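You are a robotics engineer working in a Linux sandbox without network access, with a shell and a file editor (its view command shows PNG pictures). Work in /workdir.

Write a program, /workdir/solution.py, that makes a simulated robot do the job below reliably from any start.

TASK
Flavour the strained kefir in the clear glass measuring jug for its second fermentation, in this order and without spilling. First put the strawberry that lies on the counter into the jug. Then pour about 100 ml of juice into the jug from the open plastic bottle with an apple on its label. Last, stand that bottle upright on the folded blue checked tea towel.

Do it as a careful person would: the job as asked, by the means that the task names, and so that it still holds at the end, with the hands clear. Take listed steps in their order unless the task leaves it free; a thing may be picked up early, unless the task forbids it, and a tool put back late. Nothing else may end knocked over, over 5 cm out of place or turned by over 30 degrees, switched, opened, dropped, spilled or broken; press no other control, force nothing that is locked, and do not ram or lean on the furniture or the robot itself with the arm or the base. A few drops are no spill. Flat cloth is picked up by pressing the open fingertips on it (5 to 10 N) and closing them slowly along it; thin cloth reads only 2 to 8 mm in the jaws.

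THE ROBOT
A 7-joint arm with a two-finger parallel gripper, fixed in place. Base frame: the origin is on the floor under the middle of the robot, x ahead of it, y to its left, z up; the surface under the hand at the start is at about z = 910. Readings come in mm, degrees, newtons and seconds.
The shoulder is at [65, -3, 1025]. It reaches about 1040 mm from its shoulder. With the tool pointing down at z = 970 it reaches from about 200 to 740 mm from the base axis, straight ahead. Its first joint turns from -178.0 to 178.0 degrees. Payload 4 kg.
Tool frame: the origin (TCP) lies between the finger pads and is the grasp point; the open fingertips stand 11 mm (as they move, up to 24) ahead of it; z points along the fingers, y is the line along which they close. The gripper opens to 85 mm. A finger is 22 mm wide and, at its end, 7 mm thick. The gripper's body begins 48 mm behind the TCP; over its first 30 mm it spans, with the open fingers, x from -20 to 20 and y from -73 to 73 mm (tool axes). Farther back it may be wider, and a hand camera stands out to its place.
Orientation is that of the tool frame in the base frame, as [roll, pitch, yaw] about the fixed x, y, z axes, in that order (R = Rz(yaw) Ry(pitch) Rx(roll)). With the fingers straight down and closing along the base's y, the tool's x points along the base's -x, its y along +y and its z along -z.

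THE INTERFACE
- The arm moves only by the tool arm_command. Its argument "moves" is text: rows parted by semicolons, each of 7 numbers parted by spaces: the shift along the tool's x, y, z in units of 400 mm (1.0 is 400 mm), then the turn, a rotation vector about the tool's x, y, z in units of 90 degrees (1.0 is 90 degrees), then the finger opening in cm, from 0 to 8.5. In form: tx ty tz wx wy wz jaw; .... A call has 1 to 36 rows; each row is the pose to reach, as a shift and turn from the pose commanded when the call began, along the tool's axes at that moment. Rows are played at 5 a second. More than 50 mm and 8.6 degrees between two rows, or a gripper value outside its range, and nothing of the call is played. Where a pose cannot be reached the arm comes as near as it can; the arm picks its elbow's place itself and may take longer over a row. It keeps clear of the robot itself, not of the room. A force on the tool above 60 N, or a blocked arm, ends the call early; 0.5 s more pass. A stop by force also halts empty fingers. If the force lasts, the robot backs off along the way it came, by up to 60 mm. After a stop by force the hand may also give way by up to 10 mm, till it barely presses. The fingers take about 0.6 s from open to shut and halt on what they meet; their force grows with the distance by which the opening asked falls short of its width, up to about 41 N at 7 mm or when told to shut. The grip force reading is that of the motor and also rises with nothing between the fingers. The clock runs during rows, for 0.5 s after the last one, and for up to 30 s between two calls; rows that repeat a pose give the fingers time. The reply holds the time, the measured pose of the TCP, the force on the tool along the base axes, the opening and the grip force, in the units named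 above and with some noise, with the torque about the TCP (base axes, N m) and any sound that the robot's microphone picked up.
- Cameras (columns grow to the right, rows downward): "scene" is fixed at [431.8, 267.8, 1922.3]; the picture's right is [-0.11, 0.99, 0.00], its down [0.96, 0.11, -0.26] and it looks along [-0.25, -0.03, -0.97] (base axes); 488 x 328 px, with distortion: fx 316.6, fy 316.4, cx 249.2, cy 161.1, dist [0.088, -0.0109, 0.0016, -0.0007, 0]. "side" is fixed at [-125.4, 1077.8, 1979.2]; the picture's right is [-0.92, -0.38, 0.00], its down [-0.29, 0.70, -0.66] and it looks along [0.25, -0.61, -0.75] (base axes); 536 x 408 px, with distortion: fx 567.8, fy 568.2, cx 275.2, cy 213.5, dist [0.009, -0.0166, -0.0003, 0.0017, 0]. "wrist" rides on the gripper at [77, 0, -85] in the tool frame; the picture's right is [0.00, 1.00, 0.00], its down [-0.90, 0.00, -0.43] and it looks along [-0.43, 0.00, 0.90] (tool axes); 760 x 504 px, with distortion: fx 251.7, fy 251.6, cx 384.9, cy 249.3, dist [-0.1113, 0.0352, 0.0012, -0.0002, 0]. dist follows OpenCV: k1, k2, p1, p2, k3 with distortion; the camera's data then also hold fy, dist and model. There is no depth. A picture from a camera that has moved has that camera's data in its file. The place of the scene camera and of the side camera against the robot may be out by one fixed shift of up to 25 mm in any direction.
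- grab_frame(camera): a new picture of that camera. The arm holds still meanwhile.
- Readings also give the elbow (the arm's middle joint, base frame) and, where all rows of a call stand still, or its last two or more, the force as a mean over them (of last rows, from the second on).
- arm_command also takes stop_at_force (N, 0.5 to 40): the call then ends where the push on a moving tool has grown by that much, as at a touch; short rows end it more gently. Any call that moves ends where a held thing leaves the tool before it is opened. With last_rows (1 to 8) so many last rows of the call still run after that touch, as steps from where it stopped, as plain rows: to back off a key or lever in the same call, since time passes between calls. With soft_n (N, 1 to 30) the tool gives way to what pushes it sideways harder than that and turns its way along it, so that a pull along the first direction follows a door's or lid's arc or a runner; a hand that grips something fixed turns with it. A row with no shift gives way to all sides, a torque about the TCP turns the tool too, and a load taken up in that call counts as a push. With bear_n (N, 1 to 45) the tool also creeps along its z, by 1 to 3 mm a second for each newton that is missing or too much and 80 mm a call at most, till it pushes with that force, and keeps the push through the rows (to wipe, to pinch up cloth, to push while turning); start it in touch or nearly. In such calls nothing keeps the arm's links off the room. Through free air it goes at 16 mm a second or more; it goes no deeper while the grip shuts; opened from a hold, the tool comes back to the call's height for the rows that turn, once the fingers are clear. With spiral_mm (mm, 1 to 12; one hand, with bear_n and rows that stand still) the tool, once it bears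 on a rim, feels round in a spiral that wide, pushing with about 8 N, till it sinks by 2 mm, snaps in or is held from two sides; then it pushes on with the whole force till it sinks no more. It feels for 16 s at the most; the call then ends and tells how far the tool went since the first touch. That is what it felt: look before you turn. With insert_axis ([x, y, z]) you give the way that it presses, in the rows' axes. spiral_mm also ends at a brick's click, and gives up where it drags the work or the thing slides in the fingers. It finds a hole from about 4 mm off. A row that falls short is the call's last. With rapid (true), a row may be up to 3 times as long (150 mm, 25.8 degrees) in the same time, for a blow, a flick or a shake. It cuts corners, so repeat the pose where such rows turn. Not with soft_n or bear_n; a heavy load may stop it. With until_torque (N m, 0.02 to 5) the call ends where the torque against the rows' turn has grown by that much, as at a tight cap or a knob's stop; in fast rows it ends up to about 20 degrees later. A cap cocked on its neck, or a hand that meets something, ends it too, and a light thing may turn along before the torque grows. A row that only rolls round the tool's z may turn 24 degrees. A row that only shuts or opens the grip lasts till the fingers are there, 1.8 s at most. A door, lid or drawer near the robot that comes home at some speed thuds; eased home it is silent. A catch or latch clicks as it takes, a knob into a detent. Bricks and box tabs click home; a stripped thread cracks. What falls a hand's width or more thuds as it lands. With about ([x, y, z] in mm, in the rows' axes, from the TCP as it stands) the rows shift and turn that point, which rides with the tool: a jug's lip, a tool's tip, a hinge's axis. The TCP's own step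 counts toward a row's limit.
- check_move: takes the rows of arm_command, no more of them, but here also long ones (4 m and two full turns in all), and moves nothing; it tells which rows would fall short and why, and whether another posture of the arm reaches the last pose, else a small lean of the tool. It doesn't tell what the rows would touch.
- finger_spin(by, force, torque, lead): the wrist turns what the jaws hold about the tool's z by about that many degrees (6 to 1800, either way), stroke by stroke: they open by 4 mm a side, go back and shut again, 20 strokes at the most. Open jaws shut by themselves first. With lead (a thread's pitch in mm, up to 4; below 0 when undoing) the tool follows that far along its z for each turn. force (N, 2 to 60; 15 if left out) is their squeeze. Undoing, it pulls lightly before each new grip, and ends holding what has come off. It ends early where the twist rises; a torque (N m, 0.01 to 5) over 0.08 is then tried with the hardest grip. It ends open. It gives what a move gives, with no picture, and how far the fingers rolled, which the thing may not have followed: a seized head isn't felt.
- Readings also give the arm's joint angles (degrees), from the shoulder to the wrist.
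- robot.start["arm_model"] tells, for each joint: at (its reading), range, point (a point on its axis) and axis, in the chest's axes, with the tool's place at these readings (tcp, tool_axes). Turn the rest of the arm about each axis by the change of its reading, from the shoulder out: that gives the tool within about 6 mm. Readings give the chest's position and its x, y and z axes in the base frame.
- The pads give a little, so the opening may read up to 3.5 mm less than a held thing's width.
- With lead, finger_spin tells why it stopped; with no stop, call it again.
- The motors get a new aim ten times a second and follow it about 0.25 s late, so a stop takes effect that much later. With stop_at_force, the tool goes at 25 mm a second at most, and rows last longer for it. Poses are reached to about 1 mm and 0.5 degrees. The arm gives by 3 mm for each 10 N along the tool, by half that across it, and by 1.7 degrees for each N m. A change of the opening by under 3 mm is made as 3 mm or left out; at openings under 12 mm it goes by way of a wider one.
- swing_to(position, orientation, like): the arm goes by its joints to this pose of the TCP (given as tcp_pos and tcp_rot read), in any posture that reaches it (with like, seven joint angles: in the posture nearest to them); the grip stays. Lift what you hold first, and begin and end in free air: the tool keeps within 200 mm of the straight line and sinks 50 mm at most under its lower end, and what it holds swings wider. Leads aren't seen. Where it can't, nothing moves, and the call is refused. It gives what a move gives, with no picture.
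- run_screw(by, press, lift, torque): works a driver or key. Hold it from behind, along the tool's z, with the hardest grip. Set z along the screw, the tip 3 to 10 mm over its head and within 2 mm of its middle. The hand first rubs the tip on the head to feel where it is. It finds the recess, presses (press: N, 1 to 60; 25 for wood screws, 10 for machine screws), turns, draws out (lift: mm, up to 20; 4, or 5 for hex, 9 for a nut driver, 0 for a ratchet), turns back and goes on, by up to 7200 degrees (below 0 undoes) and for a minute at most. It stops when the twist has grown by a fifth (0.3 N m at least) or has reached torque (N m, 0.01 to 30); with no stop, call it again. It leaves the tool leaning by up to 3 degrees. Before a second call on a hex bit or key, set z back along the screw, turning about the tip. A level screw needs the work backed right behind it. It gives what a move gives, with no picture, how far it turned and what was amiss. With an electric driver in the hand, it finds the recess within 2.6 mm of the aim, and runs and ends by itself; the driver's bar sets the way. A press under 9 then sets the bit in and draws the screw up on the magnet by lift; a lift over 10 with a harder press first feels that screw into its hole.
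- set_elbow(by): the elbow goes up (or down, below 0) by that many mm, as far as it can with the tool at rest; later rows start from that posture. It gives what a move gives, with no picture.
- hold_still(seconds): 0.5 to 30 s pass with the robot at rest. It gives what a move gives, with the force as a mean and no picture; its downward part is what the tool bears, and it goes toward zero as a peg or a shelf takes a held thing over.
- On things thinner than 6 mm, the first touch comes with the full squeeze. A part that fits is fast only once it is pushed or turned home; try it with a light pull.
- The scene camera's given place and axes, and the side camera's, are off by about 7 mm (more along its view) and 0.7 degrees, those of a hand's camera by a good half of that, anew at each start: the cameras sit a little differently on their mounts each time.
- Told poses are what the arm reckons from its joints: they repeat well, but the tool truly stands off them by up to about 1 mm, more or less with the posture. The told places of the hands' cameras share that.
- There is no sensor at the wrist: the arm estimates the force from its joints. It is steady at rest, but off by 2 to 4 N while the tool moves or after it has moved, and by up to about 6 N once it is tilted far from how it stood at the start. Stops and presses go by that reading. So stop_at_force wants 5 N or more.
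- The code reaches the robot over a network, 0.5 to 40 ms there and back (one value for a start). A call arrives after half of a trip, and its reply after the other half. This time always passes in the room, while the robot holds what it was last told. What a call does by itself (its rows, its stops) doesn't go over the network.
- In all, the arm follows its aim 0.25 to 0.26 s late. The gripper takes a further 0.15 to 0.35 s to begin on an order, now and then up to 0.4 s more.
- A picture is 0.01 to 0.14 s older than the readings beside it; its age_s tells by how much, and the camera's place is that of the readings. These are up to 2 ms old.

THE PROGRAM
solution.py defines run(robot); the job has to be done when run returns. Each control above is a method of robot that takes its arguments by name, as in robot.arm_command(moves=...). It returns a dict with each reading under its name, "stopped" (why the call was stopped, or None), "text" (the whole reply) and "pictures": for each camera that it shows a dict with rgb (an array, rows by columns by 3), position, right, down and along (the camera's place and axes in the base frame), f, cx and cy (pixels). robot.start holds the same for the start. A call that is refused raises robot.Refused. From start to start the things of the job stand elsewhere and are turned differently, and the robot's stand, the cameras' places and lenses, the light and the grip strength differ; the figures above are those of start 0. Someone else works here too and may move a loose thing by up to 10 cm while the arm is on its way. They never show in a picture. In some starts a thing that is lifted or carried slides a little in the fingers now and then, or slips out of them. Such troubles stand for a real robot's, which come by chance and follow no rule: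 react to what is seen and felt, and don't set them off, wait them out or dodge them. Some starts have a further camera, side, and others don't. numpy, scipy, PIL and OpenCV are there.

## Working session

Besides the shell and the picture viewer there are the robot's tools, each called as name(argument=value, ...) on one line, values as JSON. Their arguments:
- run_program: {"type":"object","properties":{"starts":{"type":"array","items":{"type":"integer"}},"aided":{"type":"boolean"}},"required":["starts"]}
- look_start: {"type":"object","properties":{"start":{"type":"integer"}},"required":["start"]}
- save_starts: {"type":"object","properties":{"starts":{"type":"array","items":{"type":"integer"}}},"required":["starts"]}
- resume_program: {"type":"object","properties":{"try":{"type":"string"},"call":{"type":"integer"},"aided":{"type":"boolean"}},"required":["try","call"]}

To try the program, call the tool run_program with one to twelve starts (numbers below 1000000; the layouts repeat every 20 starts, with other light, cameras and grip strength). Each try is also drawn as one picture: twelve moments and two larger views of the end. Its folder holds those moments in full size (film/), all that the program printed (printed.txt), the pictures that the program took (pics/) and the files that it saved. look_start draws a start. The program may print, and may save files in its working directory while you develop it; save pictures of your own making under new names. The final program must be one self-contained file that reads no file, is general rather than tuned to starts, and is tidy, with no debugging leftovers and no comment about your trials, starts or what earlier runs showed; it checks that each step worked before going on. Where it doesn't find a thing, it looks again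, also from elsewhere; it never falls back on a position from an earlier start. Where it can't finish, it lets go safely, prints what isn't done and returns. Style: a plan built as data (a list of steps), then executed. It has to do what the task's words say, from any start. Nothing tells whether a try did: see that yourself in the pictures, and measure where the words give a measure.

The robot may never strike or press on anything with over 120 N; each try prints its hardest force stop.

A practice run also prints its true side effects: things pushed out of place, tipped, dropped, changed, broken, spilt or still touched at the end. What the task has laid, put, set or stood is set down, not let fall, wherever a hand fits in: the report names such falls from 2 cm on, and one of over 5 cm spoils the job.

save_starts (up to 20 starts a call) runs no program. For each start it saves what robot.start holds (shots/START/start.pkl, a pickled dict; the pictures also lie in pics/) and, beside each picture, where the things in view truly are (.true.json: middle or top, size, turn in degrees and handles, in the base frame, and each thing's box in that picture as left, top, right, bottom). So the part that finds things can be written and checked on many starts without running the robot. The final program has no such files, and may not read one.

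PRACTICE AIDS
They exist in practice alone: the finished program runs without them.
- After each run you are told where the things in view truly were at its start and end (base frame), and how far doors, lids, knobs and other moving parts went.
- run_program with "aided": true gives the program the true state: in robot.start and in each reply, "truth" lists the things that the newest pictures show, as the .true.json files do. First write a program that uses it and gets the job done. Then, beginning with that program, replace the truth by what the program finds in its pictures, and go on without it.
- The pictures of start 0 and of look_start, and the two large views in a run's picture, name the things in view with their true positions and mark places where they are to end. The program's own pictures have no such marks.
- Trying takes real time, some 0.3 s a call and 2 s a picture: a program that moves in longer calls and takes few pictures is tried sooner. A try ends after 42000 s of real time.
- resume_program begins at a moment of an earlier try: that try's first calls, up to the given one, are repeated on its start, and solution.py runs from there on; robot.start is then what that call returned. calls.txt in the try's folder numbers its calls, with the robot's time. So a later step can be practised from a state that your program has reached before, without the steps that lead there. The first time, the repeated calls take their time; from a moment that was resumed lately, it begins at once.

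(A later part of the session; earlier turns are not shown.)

View /workdir/tmp/a.png

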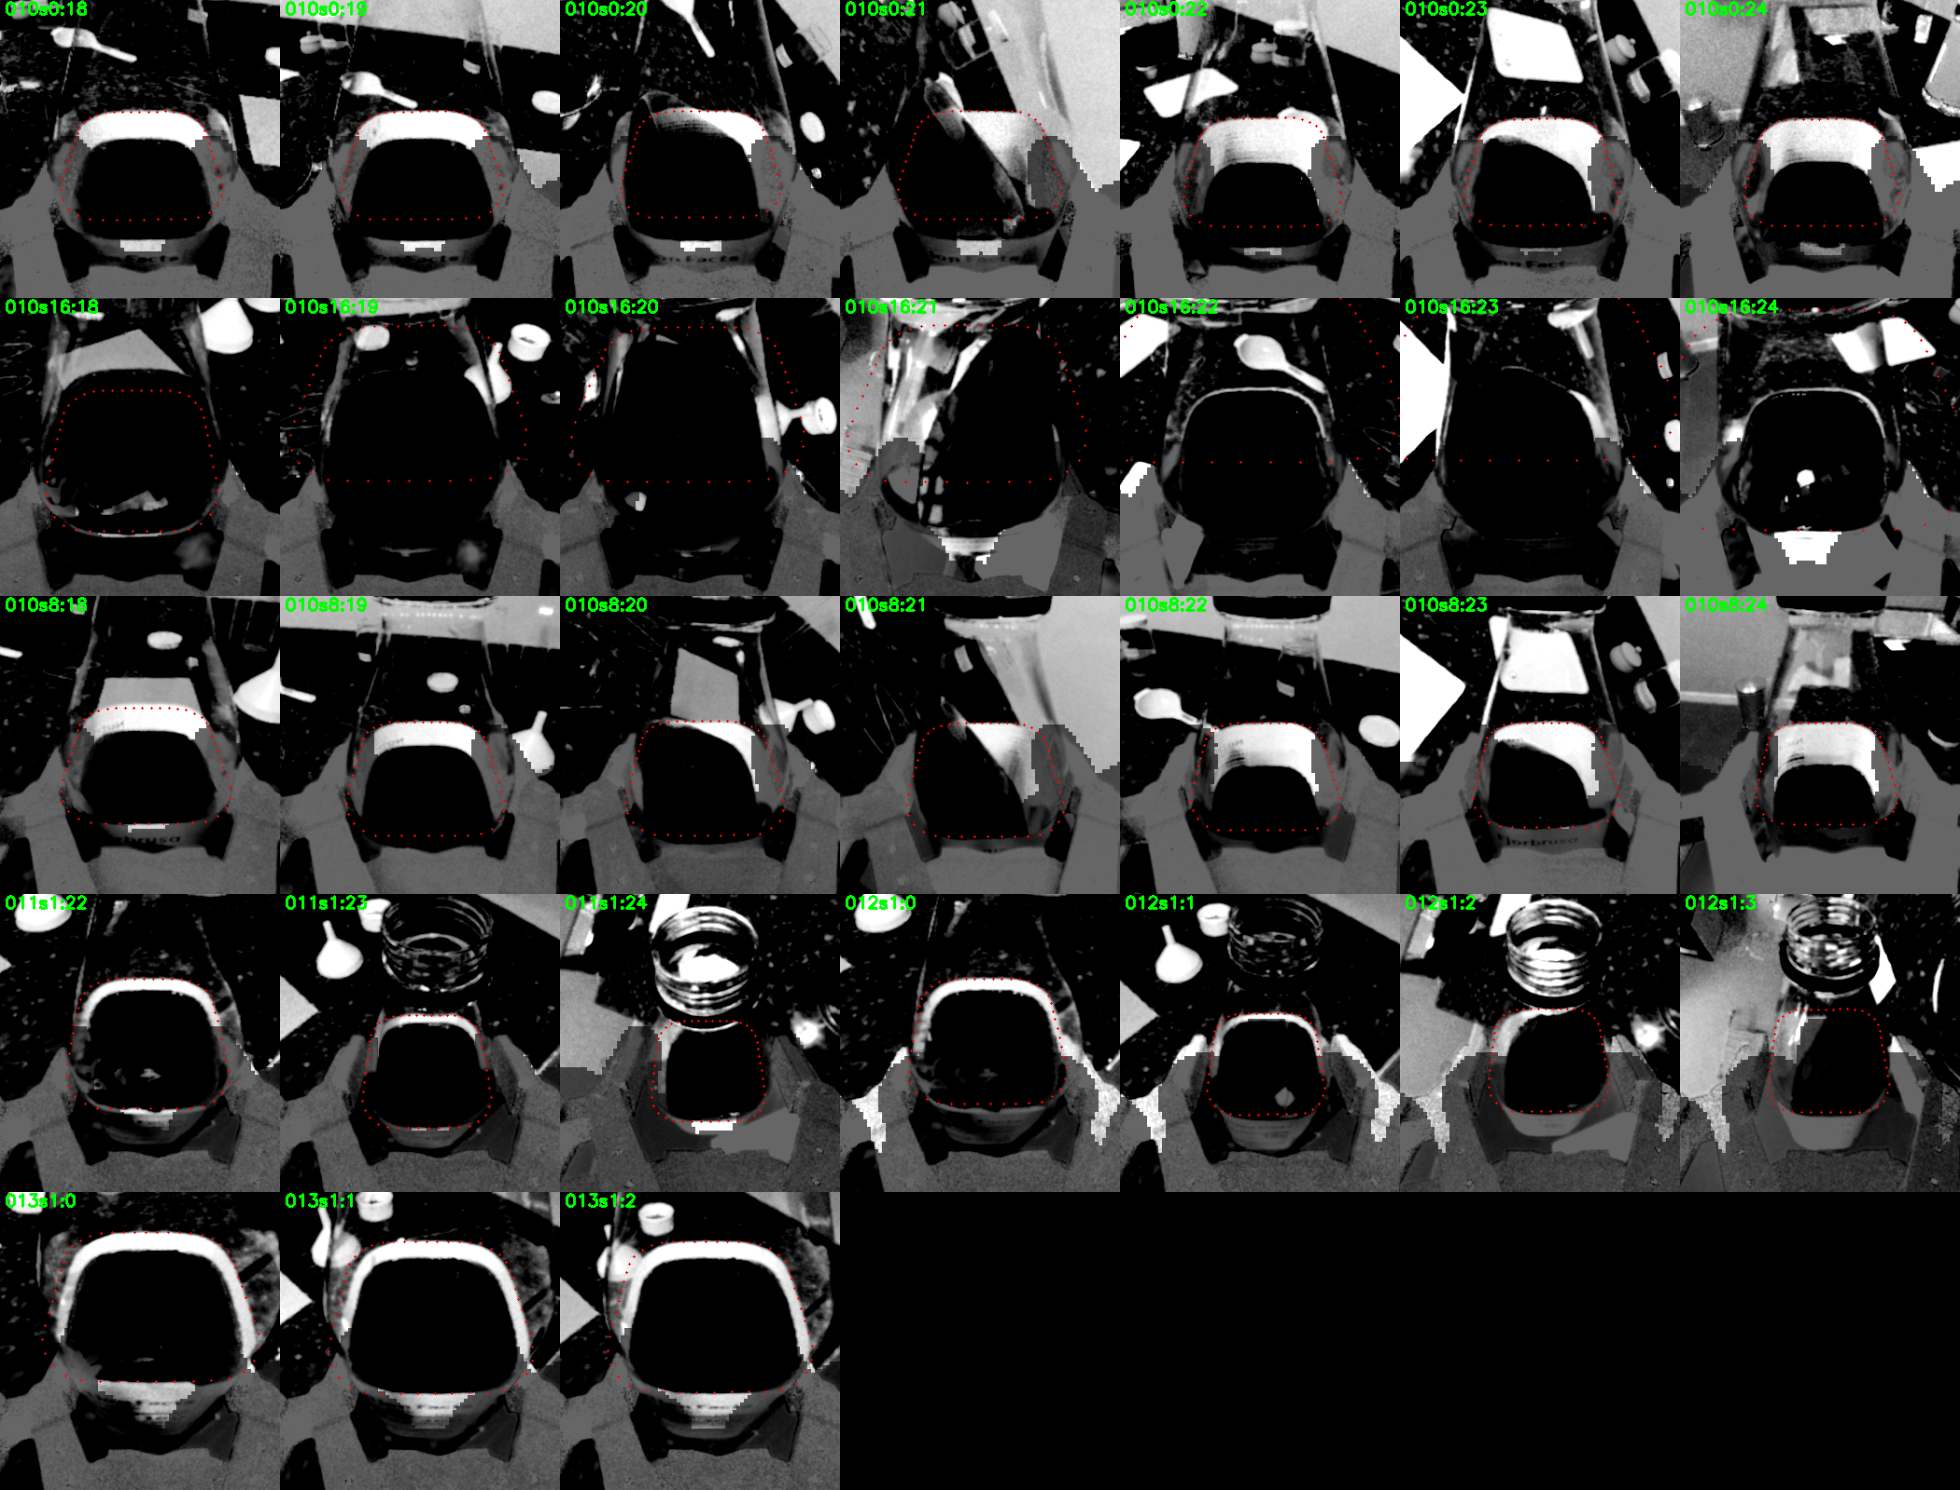

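```bash
cd /workdir && ls -la src && wc -l src/* && cat build.sh && ls runs
```

```text
total 92
drwxr-xr-x  2 agent agent  4096 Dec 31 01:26 .
drwxr-xr-x 10 agent agent  4096 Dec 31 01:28 ..
-rw-r--r--  1 agent agent  6260 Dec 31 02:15 10_head.py
-rw-r--r--  1 agent agent  8784 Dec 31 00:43 20_arm.py
-rw-r--r--  1 agent agent  7235 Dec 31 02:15 30_view.py
-rw-r--r--  1 agent agent  2635 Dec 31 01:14 35_calib.py
-rw-r--r--  1 agent agent  8419 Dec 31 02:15 40_find.py
-rw-r--r--  1 agent agent  2475 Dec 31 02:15 45_hold.py
-rw-r--r--  1 agent agent  2429 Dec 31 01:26 50_gauge.py
-rw-r--r--  1 agent agent 10968 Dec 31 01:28 55_scene.py
-rw-r--r--  1 agent agent 14388 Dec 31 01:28 60_job.py
-rw-r--r--  1 agent agent  1674 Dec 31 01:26 70_plan.py
  178 src/10_head.py
  182 src/20_arm.py
  158 src/30_view.py
   52 src/35_calib.py
  170 src/40_find.py
   51 src/45_hold.py
   67 src/50_gauge.py
  194 src/55_scene.py
  299 src/60_job.py
   38 src/70_plan.py
 1389 total
#!/bin/bash
cd /workdir; cat src/*.py > solution.py
for f in "$@"; do cat dev/$f.py >> solution.py; done
python3 -m py_compile solution.py
002_start1
003_start9
004_start9
005_start9
006_start9
007_start7
008_start0
008_start16
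008_start8
009_start8
010_start0
010_start16
010_start8
011_start1
011_start9
012_start1
013_start1
```

```bash
cd /workdir && cat src/10_head.py src/20_arm.py src/30_view.py
```

```text
"""Flavour the kefir: strawberry into the jug, 100 ml of juice after it, bottle onto the tea towel.

Lengths are in mm, angles in degrees, forces in N and volumes in ml. Places are in the base frame.
"""
import contextlib
import copy
import itertools
from collections import Counter, namedtuple

import cv2
import numpy as np
from scipy.optimize import least_squares
from scipy.spatial.transform import Rotation

UP = np.array([0.0, 0.0, 1.0])
NOMINAL_COUNTER = 910.0
JUICE_WANTED, JUICE_SLACK = 100.0, 15.0
ML_PER_NEWTON = 1000 / 9.81 / 1.04
BOTTLE_ML_PER_MM, JUG_ML_PER_MM = 5.0, 6.9

BERRY_MIDDLE = 15.0
JUG_HEIGHT, JUG_RADIUS = 96.0, 62.0
KEFIR_HEIGHT, KEFIR_RADIUS = 45.0, 45.7
BOTTLE_HEIGHT, BOTTLE_HALF, BOTTLE_CORNER, MOUTH_RADIUS = 233.0, 37.0, 18.0, 14.0
LABEL_TOP = 133.5
RING_HEIGHT, RING_RADIUS = 217.0, 20.0
TOWEL_HEIGHT, TOWEL_SIDE = 17.0, 154.0

# Outlines for keeping clear: upright cylinders, each as (radius, height).
JUG_OUTLINE = ((92.0, JUG_HEIGHT), (112.0, 85.0))
BOTTLE_OUTLINE = ((45.0, 160.0), (34.0, 190.0), (23.0, BOTTLE_HEIGHT))
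MAST = (-59.0, 174.0, 35.0, 1600.0)

GRIP_HEIGHT, CARRY_HEIGHT = 88.0, 125.0
OPEN, BERRY_OPENING, BOTTLE_GRIP = 85.0, 56.0, 60.0
BERRY_GRIP = 2.2


class Setback(Exception):
    """A step did not work, and may be tried again."""


# ---------------------------------------------------------------- geometry

def unit(v):
    v = np.asarray(v, float)
    return v / np.linalg.norm(v, axis=-1, keepdims=True)


def heading(angle):
    return np.array([np.cos(np.radians(angle)), np.sin(np.radians(angle)), 0.0])


def bearing(v):
    return float(np.degrees(np.arctan2(v[1], v[0])))


def wrap(angle):
    return (angle + 180.0) % 360.0 - 180.0


def shortfall(value, wanted):
    return np.maximum(0.0, wanted - value)


def apart(a, b):
    """The level distance between two places."""
    return float(np.hypot(a[0] - b[0], a[1] - b[1]))


def pose(position=(0, 0, 0), rotation=None):
    matrix = np.eye(4)
    matrix[:3, 3] = position
    if rotation is not None:
        matrix[:3, :3] = rotation
    return matrix


def turn(axis, angle):
    """A pose that turns about the x, y or z axis."""
    return pose(rotation=cv2.Rodrigues(np.eye(3)["xyz".index(axis)] * np.radians(angle))[0])


def shifted(start, by):
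    return pose(by) @ start


def carry(frame, points):
    return np.asarray(points, float) @ frame[:3, :3].T + frame[:3, 3]


def aimed(position, azimuth, dip):
    """The tool pointing along an azimuth and dipped below the horizon, its camera on the upper side."""
    level = pose(rotation=[[0, 0, 1], [0, -1, 0], [1, 0, 0]])
    return pose(position) @ turn("z", azimuth) @ turn("y", dip) @ level


def between(start, end, step=40.0, angle=7.0):
    """Poses along the straight way from one pose to another, without the first."""
    spin = cv2.Rodrigues(start[:3, :3].T @ end[:3, :3])[0].ravel()
    way = end[:3, 3] - start[:3, 3]
    count = int(max(1, np.ceil(np.linalg.norm(way) / step), np.ceil(np.degrees(np.linalg.norm(spin)) / angle)))
    return [pose(start[:3, 3] + way * share, start[:3, :3] @ cv2.Rodrigues(spin * share)[0])
            for share in np.arange(1, count + 1) / count]


def through(start, waypoints, step=40.0, angle=7.0):
    ends = [start, *waypoints]
    return [p for a, b in zip(ends, ends[1:]) for p in between(a, b, step, angle)]


def rounded_square(half, corner, count=48):
    """Points round a square with rounded corners, and the outward normals there."""
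    side, arc = 2 * (half - corner), np.pi * corner / 2
    quarter, along = np.divmod((np.arange(count) + 0.5) / count * 4 * (side + arc), side + arc)
    bend = np.maximum(along - side, 0) / corner
    normal = np.exp(1j * bend)
    point = (half - corner) * (1 - 1j) + 1j * np.minimum(along, side) + corner * normal
    point, normal = point * 1j ** quarter, normal * 1j ** quarter
    return (np.column_stack([point.real, point.imag, np.zeros(count)]),
            np.column_stack([normal.real, normal.imag, np.zeros(count)]))


def circle(radius, count=48):
    return radius * np.array([heading(a) for a in np.arange(count) * 360 / count])


def hand_balls(jaw):
    """The hand as balls (x, y, z, radius) in the tool frame."""
    tip = np.interp(jaw, [0, 35, 68, 85], [24, 20, 15, 11])
    knuckle = np.interp(jaw, [0, 35, 85], [35, 50, 73])
    balls = [(0, 0, -70, 24), (-42, 0, -104, 24), (80, 0, -103, 22)]
    balls += [(0, 0, z, 41) for z in range(-130, -290, -30)]
    for s in (-1, 1):
        balls += [(x, s * (jaw / 2 + 5), z, 8) for x in (-5, 5) for z in np.linspace(tip - 8, -24, 4)]
        balls += [(x, s * (knuckle - 10), tip - 52, 13) for x in (-8, 8)]
        balls += [(x, s * 55, z, 14) for x in (-8, 8) for z in (tip - 75, tip - 97)]
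        balls += [(0, s * (jaw / 4 + 12), -48, 20), (0, s * 26, -82, 22), (58, s * 26, -156, 26)]
    return np.array(balls, float)


def bottle_half(height):
    """Half the bottle's width at a height."""
    return np.interp(height, [150, 205], [BOTTLE_HALF, RING_RADIUS])


def bottle_balls():
    """The bottle's skin as small balls in its own frame: origin under its middle, z up."""
    points = np.vstack([rounded_square(bottle_half(z), BOTTLE_CORNER, 16)[0] + z * UP
                        for z in np.linspace(0, BOTTLE_HEIGHT, 20)])
    return np.column_stack([points, np.ones(len(points))])


def bottle_core():
    """The bottle as a row of large balls in its own frame."""
    return np.array([(0, 0, z, bottle_half(z) + 3) for z in range(30, 230, 20)])


def moved_balls(frame, balls):
    balls = np.asarray(balls, float)
    return np.column_stack([carry(frame, balls[:, :3]), balls[:, 3]])


def lowest(frame, balls):
    """The height of the lowest point of balls that ride in a frame."""
    return float((carry(frame, balls[:, :3])[:, 2] - balls[:, 3]).min())


def gap_to(balls, cylinders):
    """The least gap between balls and upright cylinders (x, y, radius, top)."""
    least = np.inf
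    for x, y, radius, top in cylinders:
        out, over = np.hypot(balls[:, 0] - x, balls[:, 1] - y) - radius, balls[:, 2] - top
        gap = np.hypot(np.maximum(out, 0), np.maximum(over, 0)) + np.minimum(np.maximum(out, over), 0)
        least = min(least, (gap - balls[:, 3]).min())
    return least


# ---------------------------------------------------------------- the arm

class Kinematics:
    """The arm's joints, from the model that the robot gives at the start."""

    def __init__(self, start):
        model = start["arm_model"]
        chest = pose(start["chest position"], np.transpose(start["chest axes"]))
        self.rest = np.array(model["at"], float)
        self.low, self.high = np.array(model["range"], float).T
        self.points = carry(chest, model["point"])
        self.axes = unit(np.array(model["axis"]) @ chest[:3, :3].T)
        self.tool = chest @ pose(model["tcp"], Rotation.from_matrix(np.transpose(model["tool_axes"])).as_matrix())
        self.base = self.points[0] * [1, 1, 0]

    def forward(self, joints):
        """The tool's pose, and each joint's place and axis."""
        rotation, shift, points, axes = np.eye(3), np.zeros(3), [], []
        for point, axis, angle in zip(self.points, self.axes, np.radians(joints - self.rest)):
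            points.append(rotation @ point + shift)
            axes.append(rotation @ axis)
            rotation = rotation @ cv2.Rodrigues(axis * angle)[0]
            shift = points[-1] - rotation @ point
        return pose(shift, rotation) @ self.tool, np.array(points), np.array(axes)

    def inverse(self, goal, joints):
        """Joint angles near the given ones that reach a pose, whatever their limits, or None."""
        joints, ease = np.array(joints, float), np.array([1, 1, 0.3, 1, 1, 1, 1])
        for _ in range(30):
            tool, points, axes = self.forward(joints)
            spin = cv2.Rodrigues(goal[:3, :3] @ tool[:3, :3].T)[0].ravel()
            error = np.concatenate([goal[:3, 3] - tool[:3, 3], 300 * spin])
            size = np.linalg.norm(error)
            if size < 0.5:
                return joints
            jacobian = np.vstack([np.cross(axes, tool[:3, 3] - points).T, 300 * axes.T]) * ease
            change = jacobian.T @ np.linalg.solve(jacobian @ jacobian.T + 100 * np.eye(6), error * min(1, 200 / size))
            joints += np.degrees(change * ease)
        return None

    def margin(self, joints):
        """How far the joints stay from their limits, and the elbow from being straight."""
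        joints = np.atleast_2d(joints)
        return float(min((joints - self.low).min(), (self.high - joints).min(), (joints[:, 3].min() - 12) / 2))

    def posture(self, goal, wrist_up=False):
        """Joint angles for a pose with the elbow up and the wrist bent down or up, or None."""
        wrist = goal[:3, 3] - 310 * goal[:3, 2] - self.base
        seed = np.array([bearing(wrist), 25, 0, 100 if wrist_up else 75, 0, 0, 0], float)
        forearm = self.forward(seed)[0]
        first, bend, last = Rotation.from_matrix(forearm[:3, :3].T @ goal[:3, :3]).as_euler("ZYZ", degrees=True)
        seed[4:] = (180 - first, bend, 180 - last)
        joints = self.inverse(goal, seed)
        if joints is None:
            return None
        if (joints[5] < 0) != wrist_up:
            joints[4:] = (joints[4] + 180, -joints[5], joints[6] + 180)
        return self.inverse(goal, wrap(joints))

    def follow(self, poses, joints):
        """The joint angles along a row of poses, or None where one is out of reach."""
        track = []
        for goal in poses:
            joints = self.inverse(goal, joints)
            if joints is None or self.margin(joints) < 0:
                return None
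            track.append(joints)
        return np.array(track)

    def balls(self, joints, in_hand):
        """The arm from the elbow on, with the balls that ride on the tool."""
        tool, points, _ = self.forward(joints)
        forearm = np.linspace(points[3], points[5], 7)
        return np.vstack([np.column_stack([forearm, np.full(7, 54.0)]), moved_balls(tool, in_hand)])


class Arm:
    """Moves the robot and keeps its newest readings."""

    def __init__(self, robot):
        self.robot = robot
        self.model = Kinematics(robot.start)
        self.reading = robot.start
        self.aim = self.measured()
        self.jaw = OPEN

    def measured(self):
        rotation = Rotation.from_euler("xyz", self.reading["tcp_rot"], degrees=True)
        return pose(self.reading["tcp_pos"], rotation.as_matrix())

    @property
    def joints(self):
        return np.array(self.reading["joint angles"], float)

    def rows(self, poses, jaws):
        lines = []
        for goal, jaw in zip(poses, jaws):
            step = np.linalg.inv(self.aim) @ goal
            spin = Rotation.from_matrix(step[:3, :3]).as_rotvec(degrees=True)
            lines.append(" ".join(f"{v:.5f}" for v in (*step[:3, 3] / 400, *spin / 90, jaw / 10)))
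        return "; ".join(lines)

    def play(self, poses, **options):
        """Goes through the poses. Returns whether the last one was reached."""
        for first in range(0, len(poses), 36):
            part = poses[first:first + 36]
            self.reading = self.robot.arm_command(moves=self.rows(part, [self.jaw] * len(part)), **options)
            if self.reading["stopped"] or "out of reach" in self.reading["text"]:
                self.aim = self.measured()
                return False
            self.aim = part[-1]
        return True

    def move(self, *waypoints, step=40.0, angle=7.0, **options):
        """Goes straight from waypoint to waypoint. Returns whether the last one was reached."""
        return self.play(through(self.aim, waypoints, step, angle), **options)

    def must_move(self, *waypoints, **options):
        if not self.move(*waypoints, **options):
            raise Setback(f"the arm did not get through ({self.reading['stopped'] or 'out of reach'})")

    def set_jaw(self, *openings):
        self.reading = self.robot.arm_command(moves=self.rows([self.aim] * len(openings), openings))
        self.jaw = openings[-1]

    def wait(self, seconds):
        self.reading = self.robot.hold_still(seconds=seconds)

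    def swing(self, joints):
        """Goes to the joint angles in stretches so short that the way is the straight one in joint space.

        Returns False where the robot finds no way.
        """
        stops = np.linspace(self.joints, joints, 1 + int(np.ceil(np.abs(joints - self.joints).max() / 50)))
        for before, like in zip(stops, stops[1:]):
            goal = self.model.forward(like)[0]
            angles = Rotation.from_matrix(goal[:3, :3]).as_euler("xyz", degrees=True)
            try:
                self.reading = self.robot.swing_to(position=goal[:3, 3].tolist(), orientation=angles.tolist(),
                                                   like=like.tolist())
            except self.robot.Refused:
                poses = through(self.aim, [self.model.forward(q)[0] for q in np.linspace(before, like, 13)[1:]])
                if before[5] * like[5] < 100 or not self.reaches(poses):
                    return False
                self.must_move(*poses)
            if self.reading["stopped"]:
                self.aim = self.measured()
                raise Setback(f"the arm was stopped ({self.reading['stopped']})")
            self.aim = goal
        return True

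    def reaches(self, poses):
        rows = self.rows(poses[:36], [self.jaw] * 36)
        return len(poses) <= 36 and "fall short" not in self.robot.check_move(moves=rows)["text"]

    def gap(self, track, in_hand, cylinders):
        """The least gap to the cylinders along a row of joint angles."""
        return min(gap_to(self.model.balls(joints, in_hand), cylinders) for joints in track)

    def routes(self, goal, cylinders, wanted=35.0):
        """Ways in joint space to the goal that keep clear: direct, or leaning back from the shoulder."""
        start, in_hand = self.joints, hand_balls(self.jaw)
        wanted = min(wanted, self.gap([start, goal], in_hand, cylinders) - 6)
        lean = np.eye(7)[1]
        for first, last in sorted(itertools.product((0, 12, 25, 40), repeat=2), key=sum):
            stops = [start, start - first * lean, goal - last * lean, goal]
            track = [joints for a, b in zip(stops, stops[1:])
                     for joints in np.linspace(a, b, 2 + int(np.abs(a - b).max() / 3))]
            if self.gap(track, in_hand, cylinders) >= wanted:
                yield [b for a, b in zip(stops, stops[1:]) if np.abs(a - b).max() > 0.2]

    def travel(self, goal, cylinders):
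        """Takes the hand through free air to the goal's joint angles."""
        for _ in range(3):
            before = self.joints
            for route in self.routes(goal, cylinders):
                if all(self.swing(joints) for joints in route):
                    return
                if np.abs(self.joints - before).max() > 1:
                    break
        raise Setback("no free way for the arm")


# ---------------------------------------------------------------- pictures

class Rig:
    """What the survey tells of the set-up: the camera's seat on the hand, the counter's height and its hue."""

    def __init__(self):
        self.mount, self.counter, self.hue = np.eye(4), NOMINAL_COUNTER, np.zeros(2)


class View:
    """One picture of the hand's camera. Balls (in the base frame) mark what hides part of it."""

    def __init__(self, picture, rig, balls):
        self.rig = rig
        axes = Rotation.from_matrix(np.transpose([picture["right"], picture["down"], picture["along"]]))
        self.told = pose(picture["position"], axes.as_matrix())
        self.lens = np.array([[picture["f"], 0, picture["cx"]], [0, picture.get("fy", picture["f"]), picture["cy"]],
                              [0, 0, 1.0]])
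        self.distortion = np.array(picture.get("dist", np.zeros(5)), float)
        logs = np.log(cv2.GaussianBlur(np.asarray(picture["rgb"], np.float32), (0, 0), 0.6) + 6)
        self.light, self.ratios = logs.mean(axis=2), logs[..., :2] - logs[..., 1:]
        self.free = self.clear_of(balls)

    @property
    def frame(self):
        return self.told @ self.rig.mount

    @property
    def place(self):
        return self.frame[:3, 3]

    @property
    def red(self):
        """Red over green, as against the counter."""
        return self.ratios[..., 0] - float(self.rig.hue[0])

    @property
    def yellow(self):
        """Green over blue, as against the counter."""
        return self.ratios[..., 1] - float(self.rig.hue[1])

    @property
    def warm(self):
        """Red over blue, as against the counter."""
        return self.red + self.yellow

    def clear_of(self, balls):
        """Which pixels look past the balls."""
        height, width = self.light.shape
        pixels = np.stack(np.meshgrid(np.arange(2, width, 4), np.arange(2, height, 4)), -1)
        offsets = balls[:, :3] - self.place
        sine = (balls[:, 3] + 3) / np.linalg.norm(offsets, axis=1)
        ahead = (sine < 1) & (offsets @ self.frame[:3, 2] > 20)
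        cosine = self.rays(pixels) @ unit(offsets[ahead]).T
        free = (cosine < np.sqrt(1 - sine[ahead] ** 2)).all(axis=1).reshape(pixels.shape[:2])
        return cv2.resize(free.astype(np.uint8), (width, height), interpolation=cv2.INTER_NEAREST)

    def without(self, balls):
        """This view with what lies behind the balls left out."""
        view = copy.copy(self)
        view.free = self.free & self.clear_of(balls)
        return view

    def project(self, points):
        local = carry(np.linalg.inv(self.frame), points)
        depth = np.maximum(local[..., 2], 1e-3)
        x, y = np.clip(local[..., 0] / depth, -2.5, 2.5), np.clip(local[..., 1] / depth, -2.5, 2.5)
        k1, k2, p1, p2, k3 = self.distortion
        r2 = x * x + y * y
        bend = np.maximum(1 + r2 * (k1 + r2 * (k2 + r2 * k3)), 0.6)
        u = x * bend + 2 * p1 * x * y + p2 * (r2 + 2 * x * x)
        v = y * bend + p1 * (r2 + 2 * y * y) + 2 * p2 * x * y
        return np.stack([u, v], -1) * self.lens.diagonal()[:2] + self.lens[:2, 2]

    def straightened(self, pixels):
        """The pixels' rays in the camera's own axes."""
        flat = cv2.undistortPointsIter(np.asarray(pixels, float).reshape(-1, 1, 2), self.lens, self.distortion,
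                                       None, None, (cv2.TERM_CRITERIA_COUNT, 20, 0)).reshape(-1, 2)
        return unit(np.column_stack([flat, np.ones(len(flat))]))

    def rays(self, pixels):
        return self.straightened(pixels) @ self.frame[:3, :3].T

    def sample(self, image, points):
        """An image's values at the points (rows by columns by 3), and which of them are in sight."""
        pixels = self.project(points).astype(np.float32)
        seen = cv2.remap(self.free, pixels, None, cv2.INTER_NEAREST) > 0
        return cv2.remap(image, pixels, None, cv2.INTER_LINEAR, borderMode=cv2.BORDER_REPLICATE), seen


class Patch:
    """A square of the counter as a grid: columns along x, rows along y."""

    def __init__(self, middle, half, step, counter):
        steps = np.arange(-half, half + step / 2, step)
        x, y = np.meshgrid(middle[0] + steps, middle[1] + steps)
        self.points, self.step = np.stack([x, y, np.full_like(x, counter)], -1), step
        self.wanted = np.ones(x.shape, bool)

    def at(self, row, column):
        return self.points[0, 0] + self.step * np.array([column, row, 0])

    def within(self, middle, radius):
        return np.linalg.norm(self.points[..., :2] - middle[:2], axis=2) < radius

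    def lifted(self, view, image, height):
        """An image as it would lie at a height over the patch, and where that is in sight."""
        return view.sample(image, self.points + height * UP)

    def band(self, inner, outer):
        """A ring-shaped kernel that sums to one, and the direction of each of its cells from the middle."""
        steps = np.arange(-np.ceil(outer / self.step), np.ceil(outer / self.step) + 1) * self.step
        offsets = steps[None, :] + 1j * steps[:, None]
        radius = np.abs(offsets)
        weights = np.clip(np.minimum(radius - inner if inner else np.inf, outer - radius) / self.step + 0.5, 0, 1)
        return weights / weights.sum(), np.angle(offsets)

    @staticmethod
    def spread(image, kernel):
        return cv2.filter2D(image.astype(np.float32), -1, kernel, borderType=cv2.BORDER_CONSTANT)

    def mean(self, values, seen, inner, outer):
        """The mean of what is seen in a ring round each point. It fades where little of the ring is seen."""
        kernel = self.band(inner, outer)[0]
        return self.spread(values * seen, kernel) / np.maximum(self.spread(seen, kernel), 0.6)

    def roundness(self, view, height, inner, outer, order):
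        """How well the edges at a height follow a ring round each point: bright outside (order 1) or any (order 2)."""
        light, seen = self.lifted(view, view.light, height)
        slope = cv2.Sobel(light, -1, 1, 0) + 1j * cv2.Sobel(light, -1, 0, 1)
        seen = cv2.erode(seen.astype(np.uint8), np.ones((3, 3)))
        edges = seen * (slope / np.hypot(np.abs(slope), 0.25 * self.step)) ** order
        kernel, angle = self.band(inner, outer)
        total = (self.spread(edges.real, kernel * np.cos(order * angle))
                 + self.spread(edges.imag, kernel * np.sin(order * angle)))
        return total / np.sqrt(np.maximum(self.spread(seen, kernel), 0.4))

    def peak(self, scores):
        """The place of the best score, and that score."""
        place, score = summit(scores)
        return self.at(*place), score


def summit(image):
    """The row and column of an image's highest point, finer than its pixels, and its height."""
    peak = np.unravel_index(np.argmax(image), image.shape)
    place = np.array(peak, float)
    for axis, line in enumerate((image[:, peak[1]], image[peak[0]])):
        if 0 < peak[axis] < len(line) - 1:
            before, top, after = line[peak[axis] - 1:peak[axis] + 2]
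            place[axis] += (after - before) / (2 * (2 * top - before - after) + 1e-9)
    return place, float(image[peak])


def ramp(values, low, high):
    return np.clip((values - low) / (high - low), 0, 1)
```

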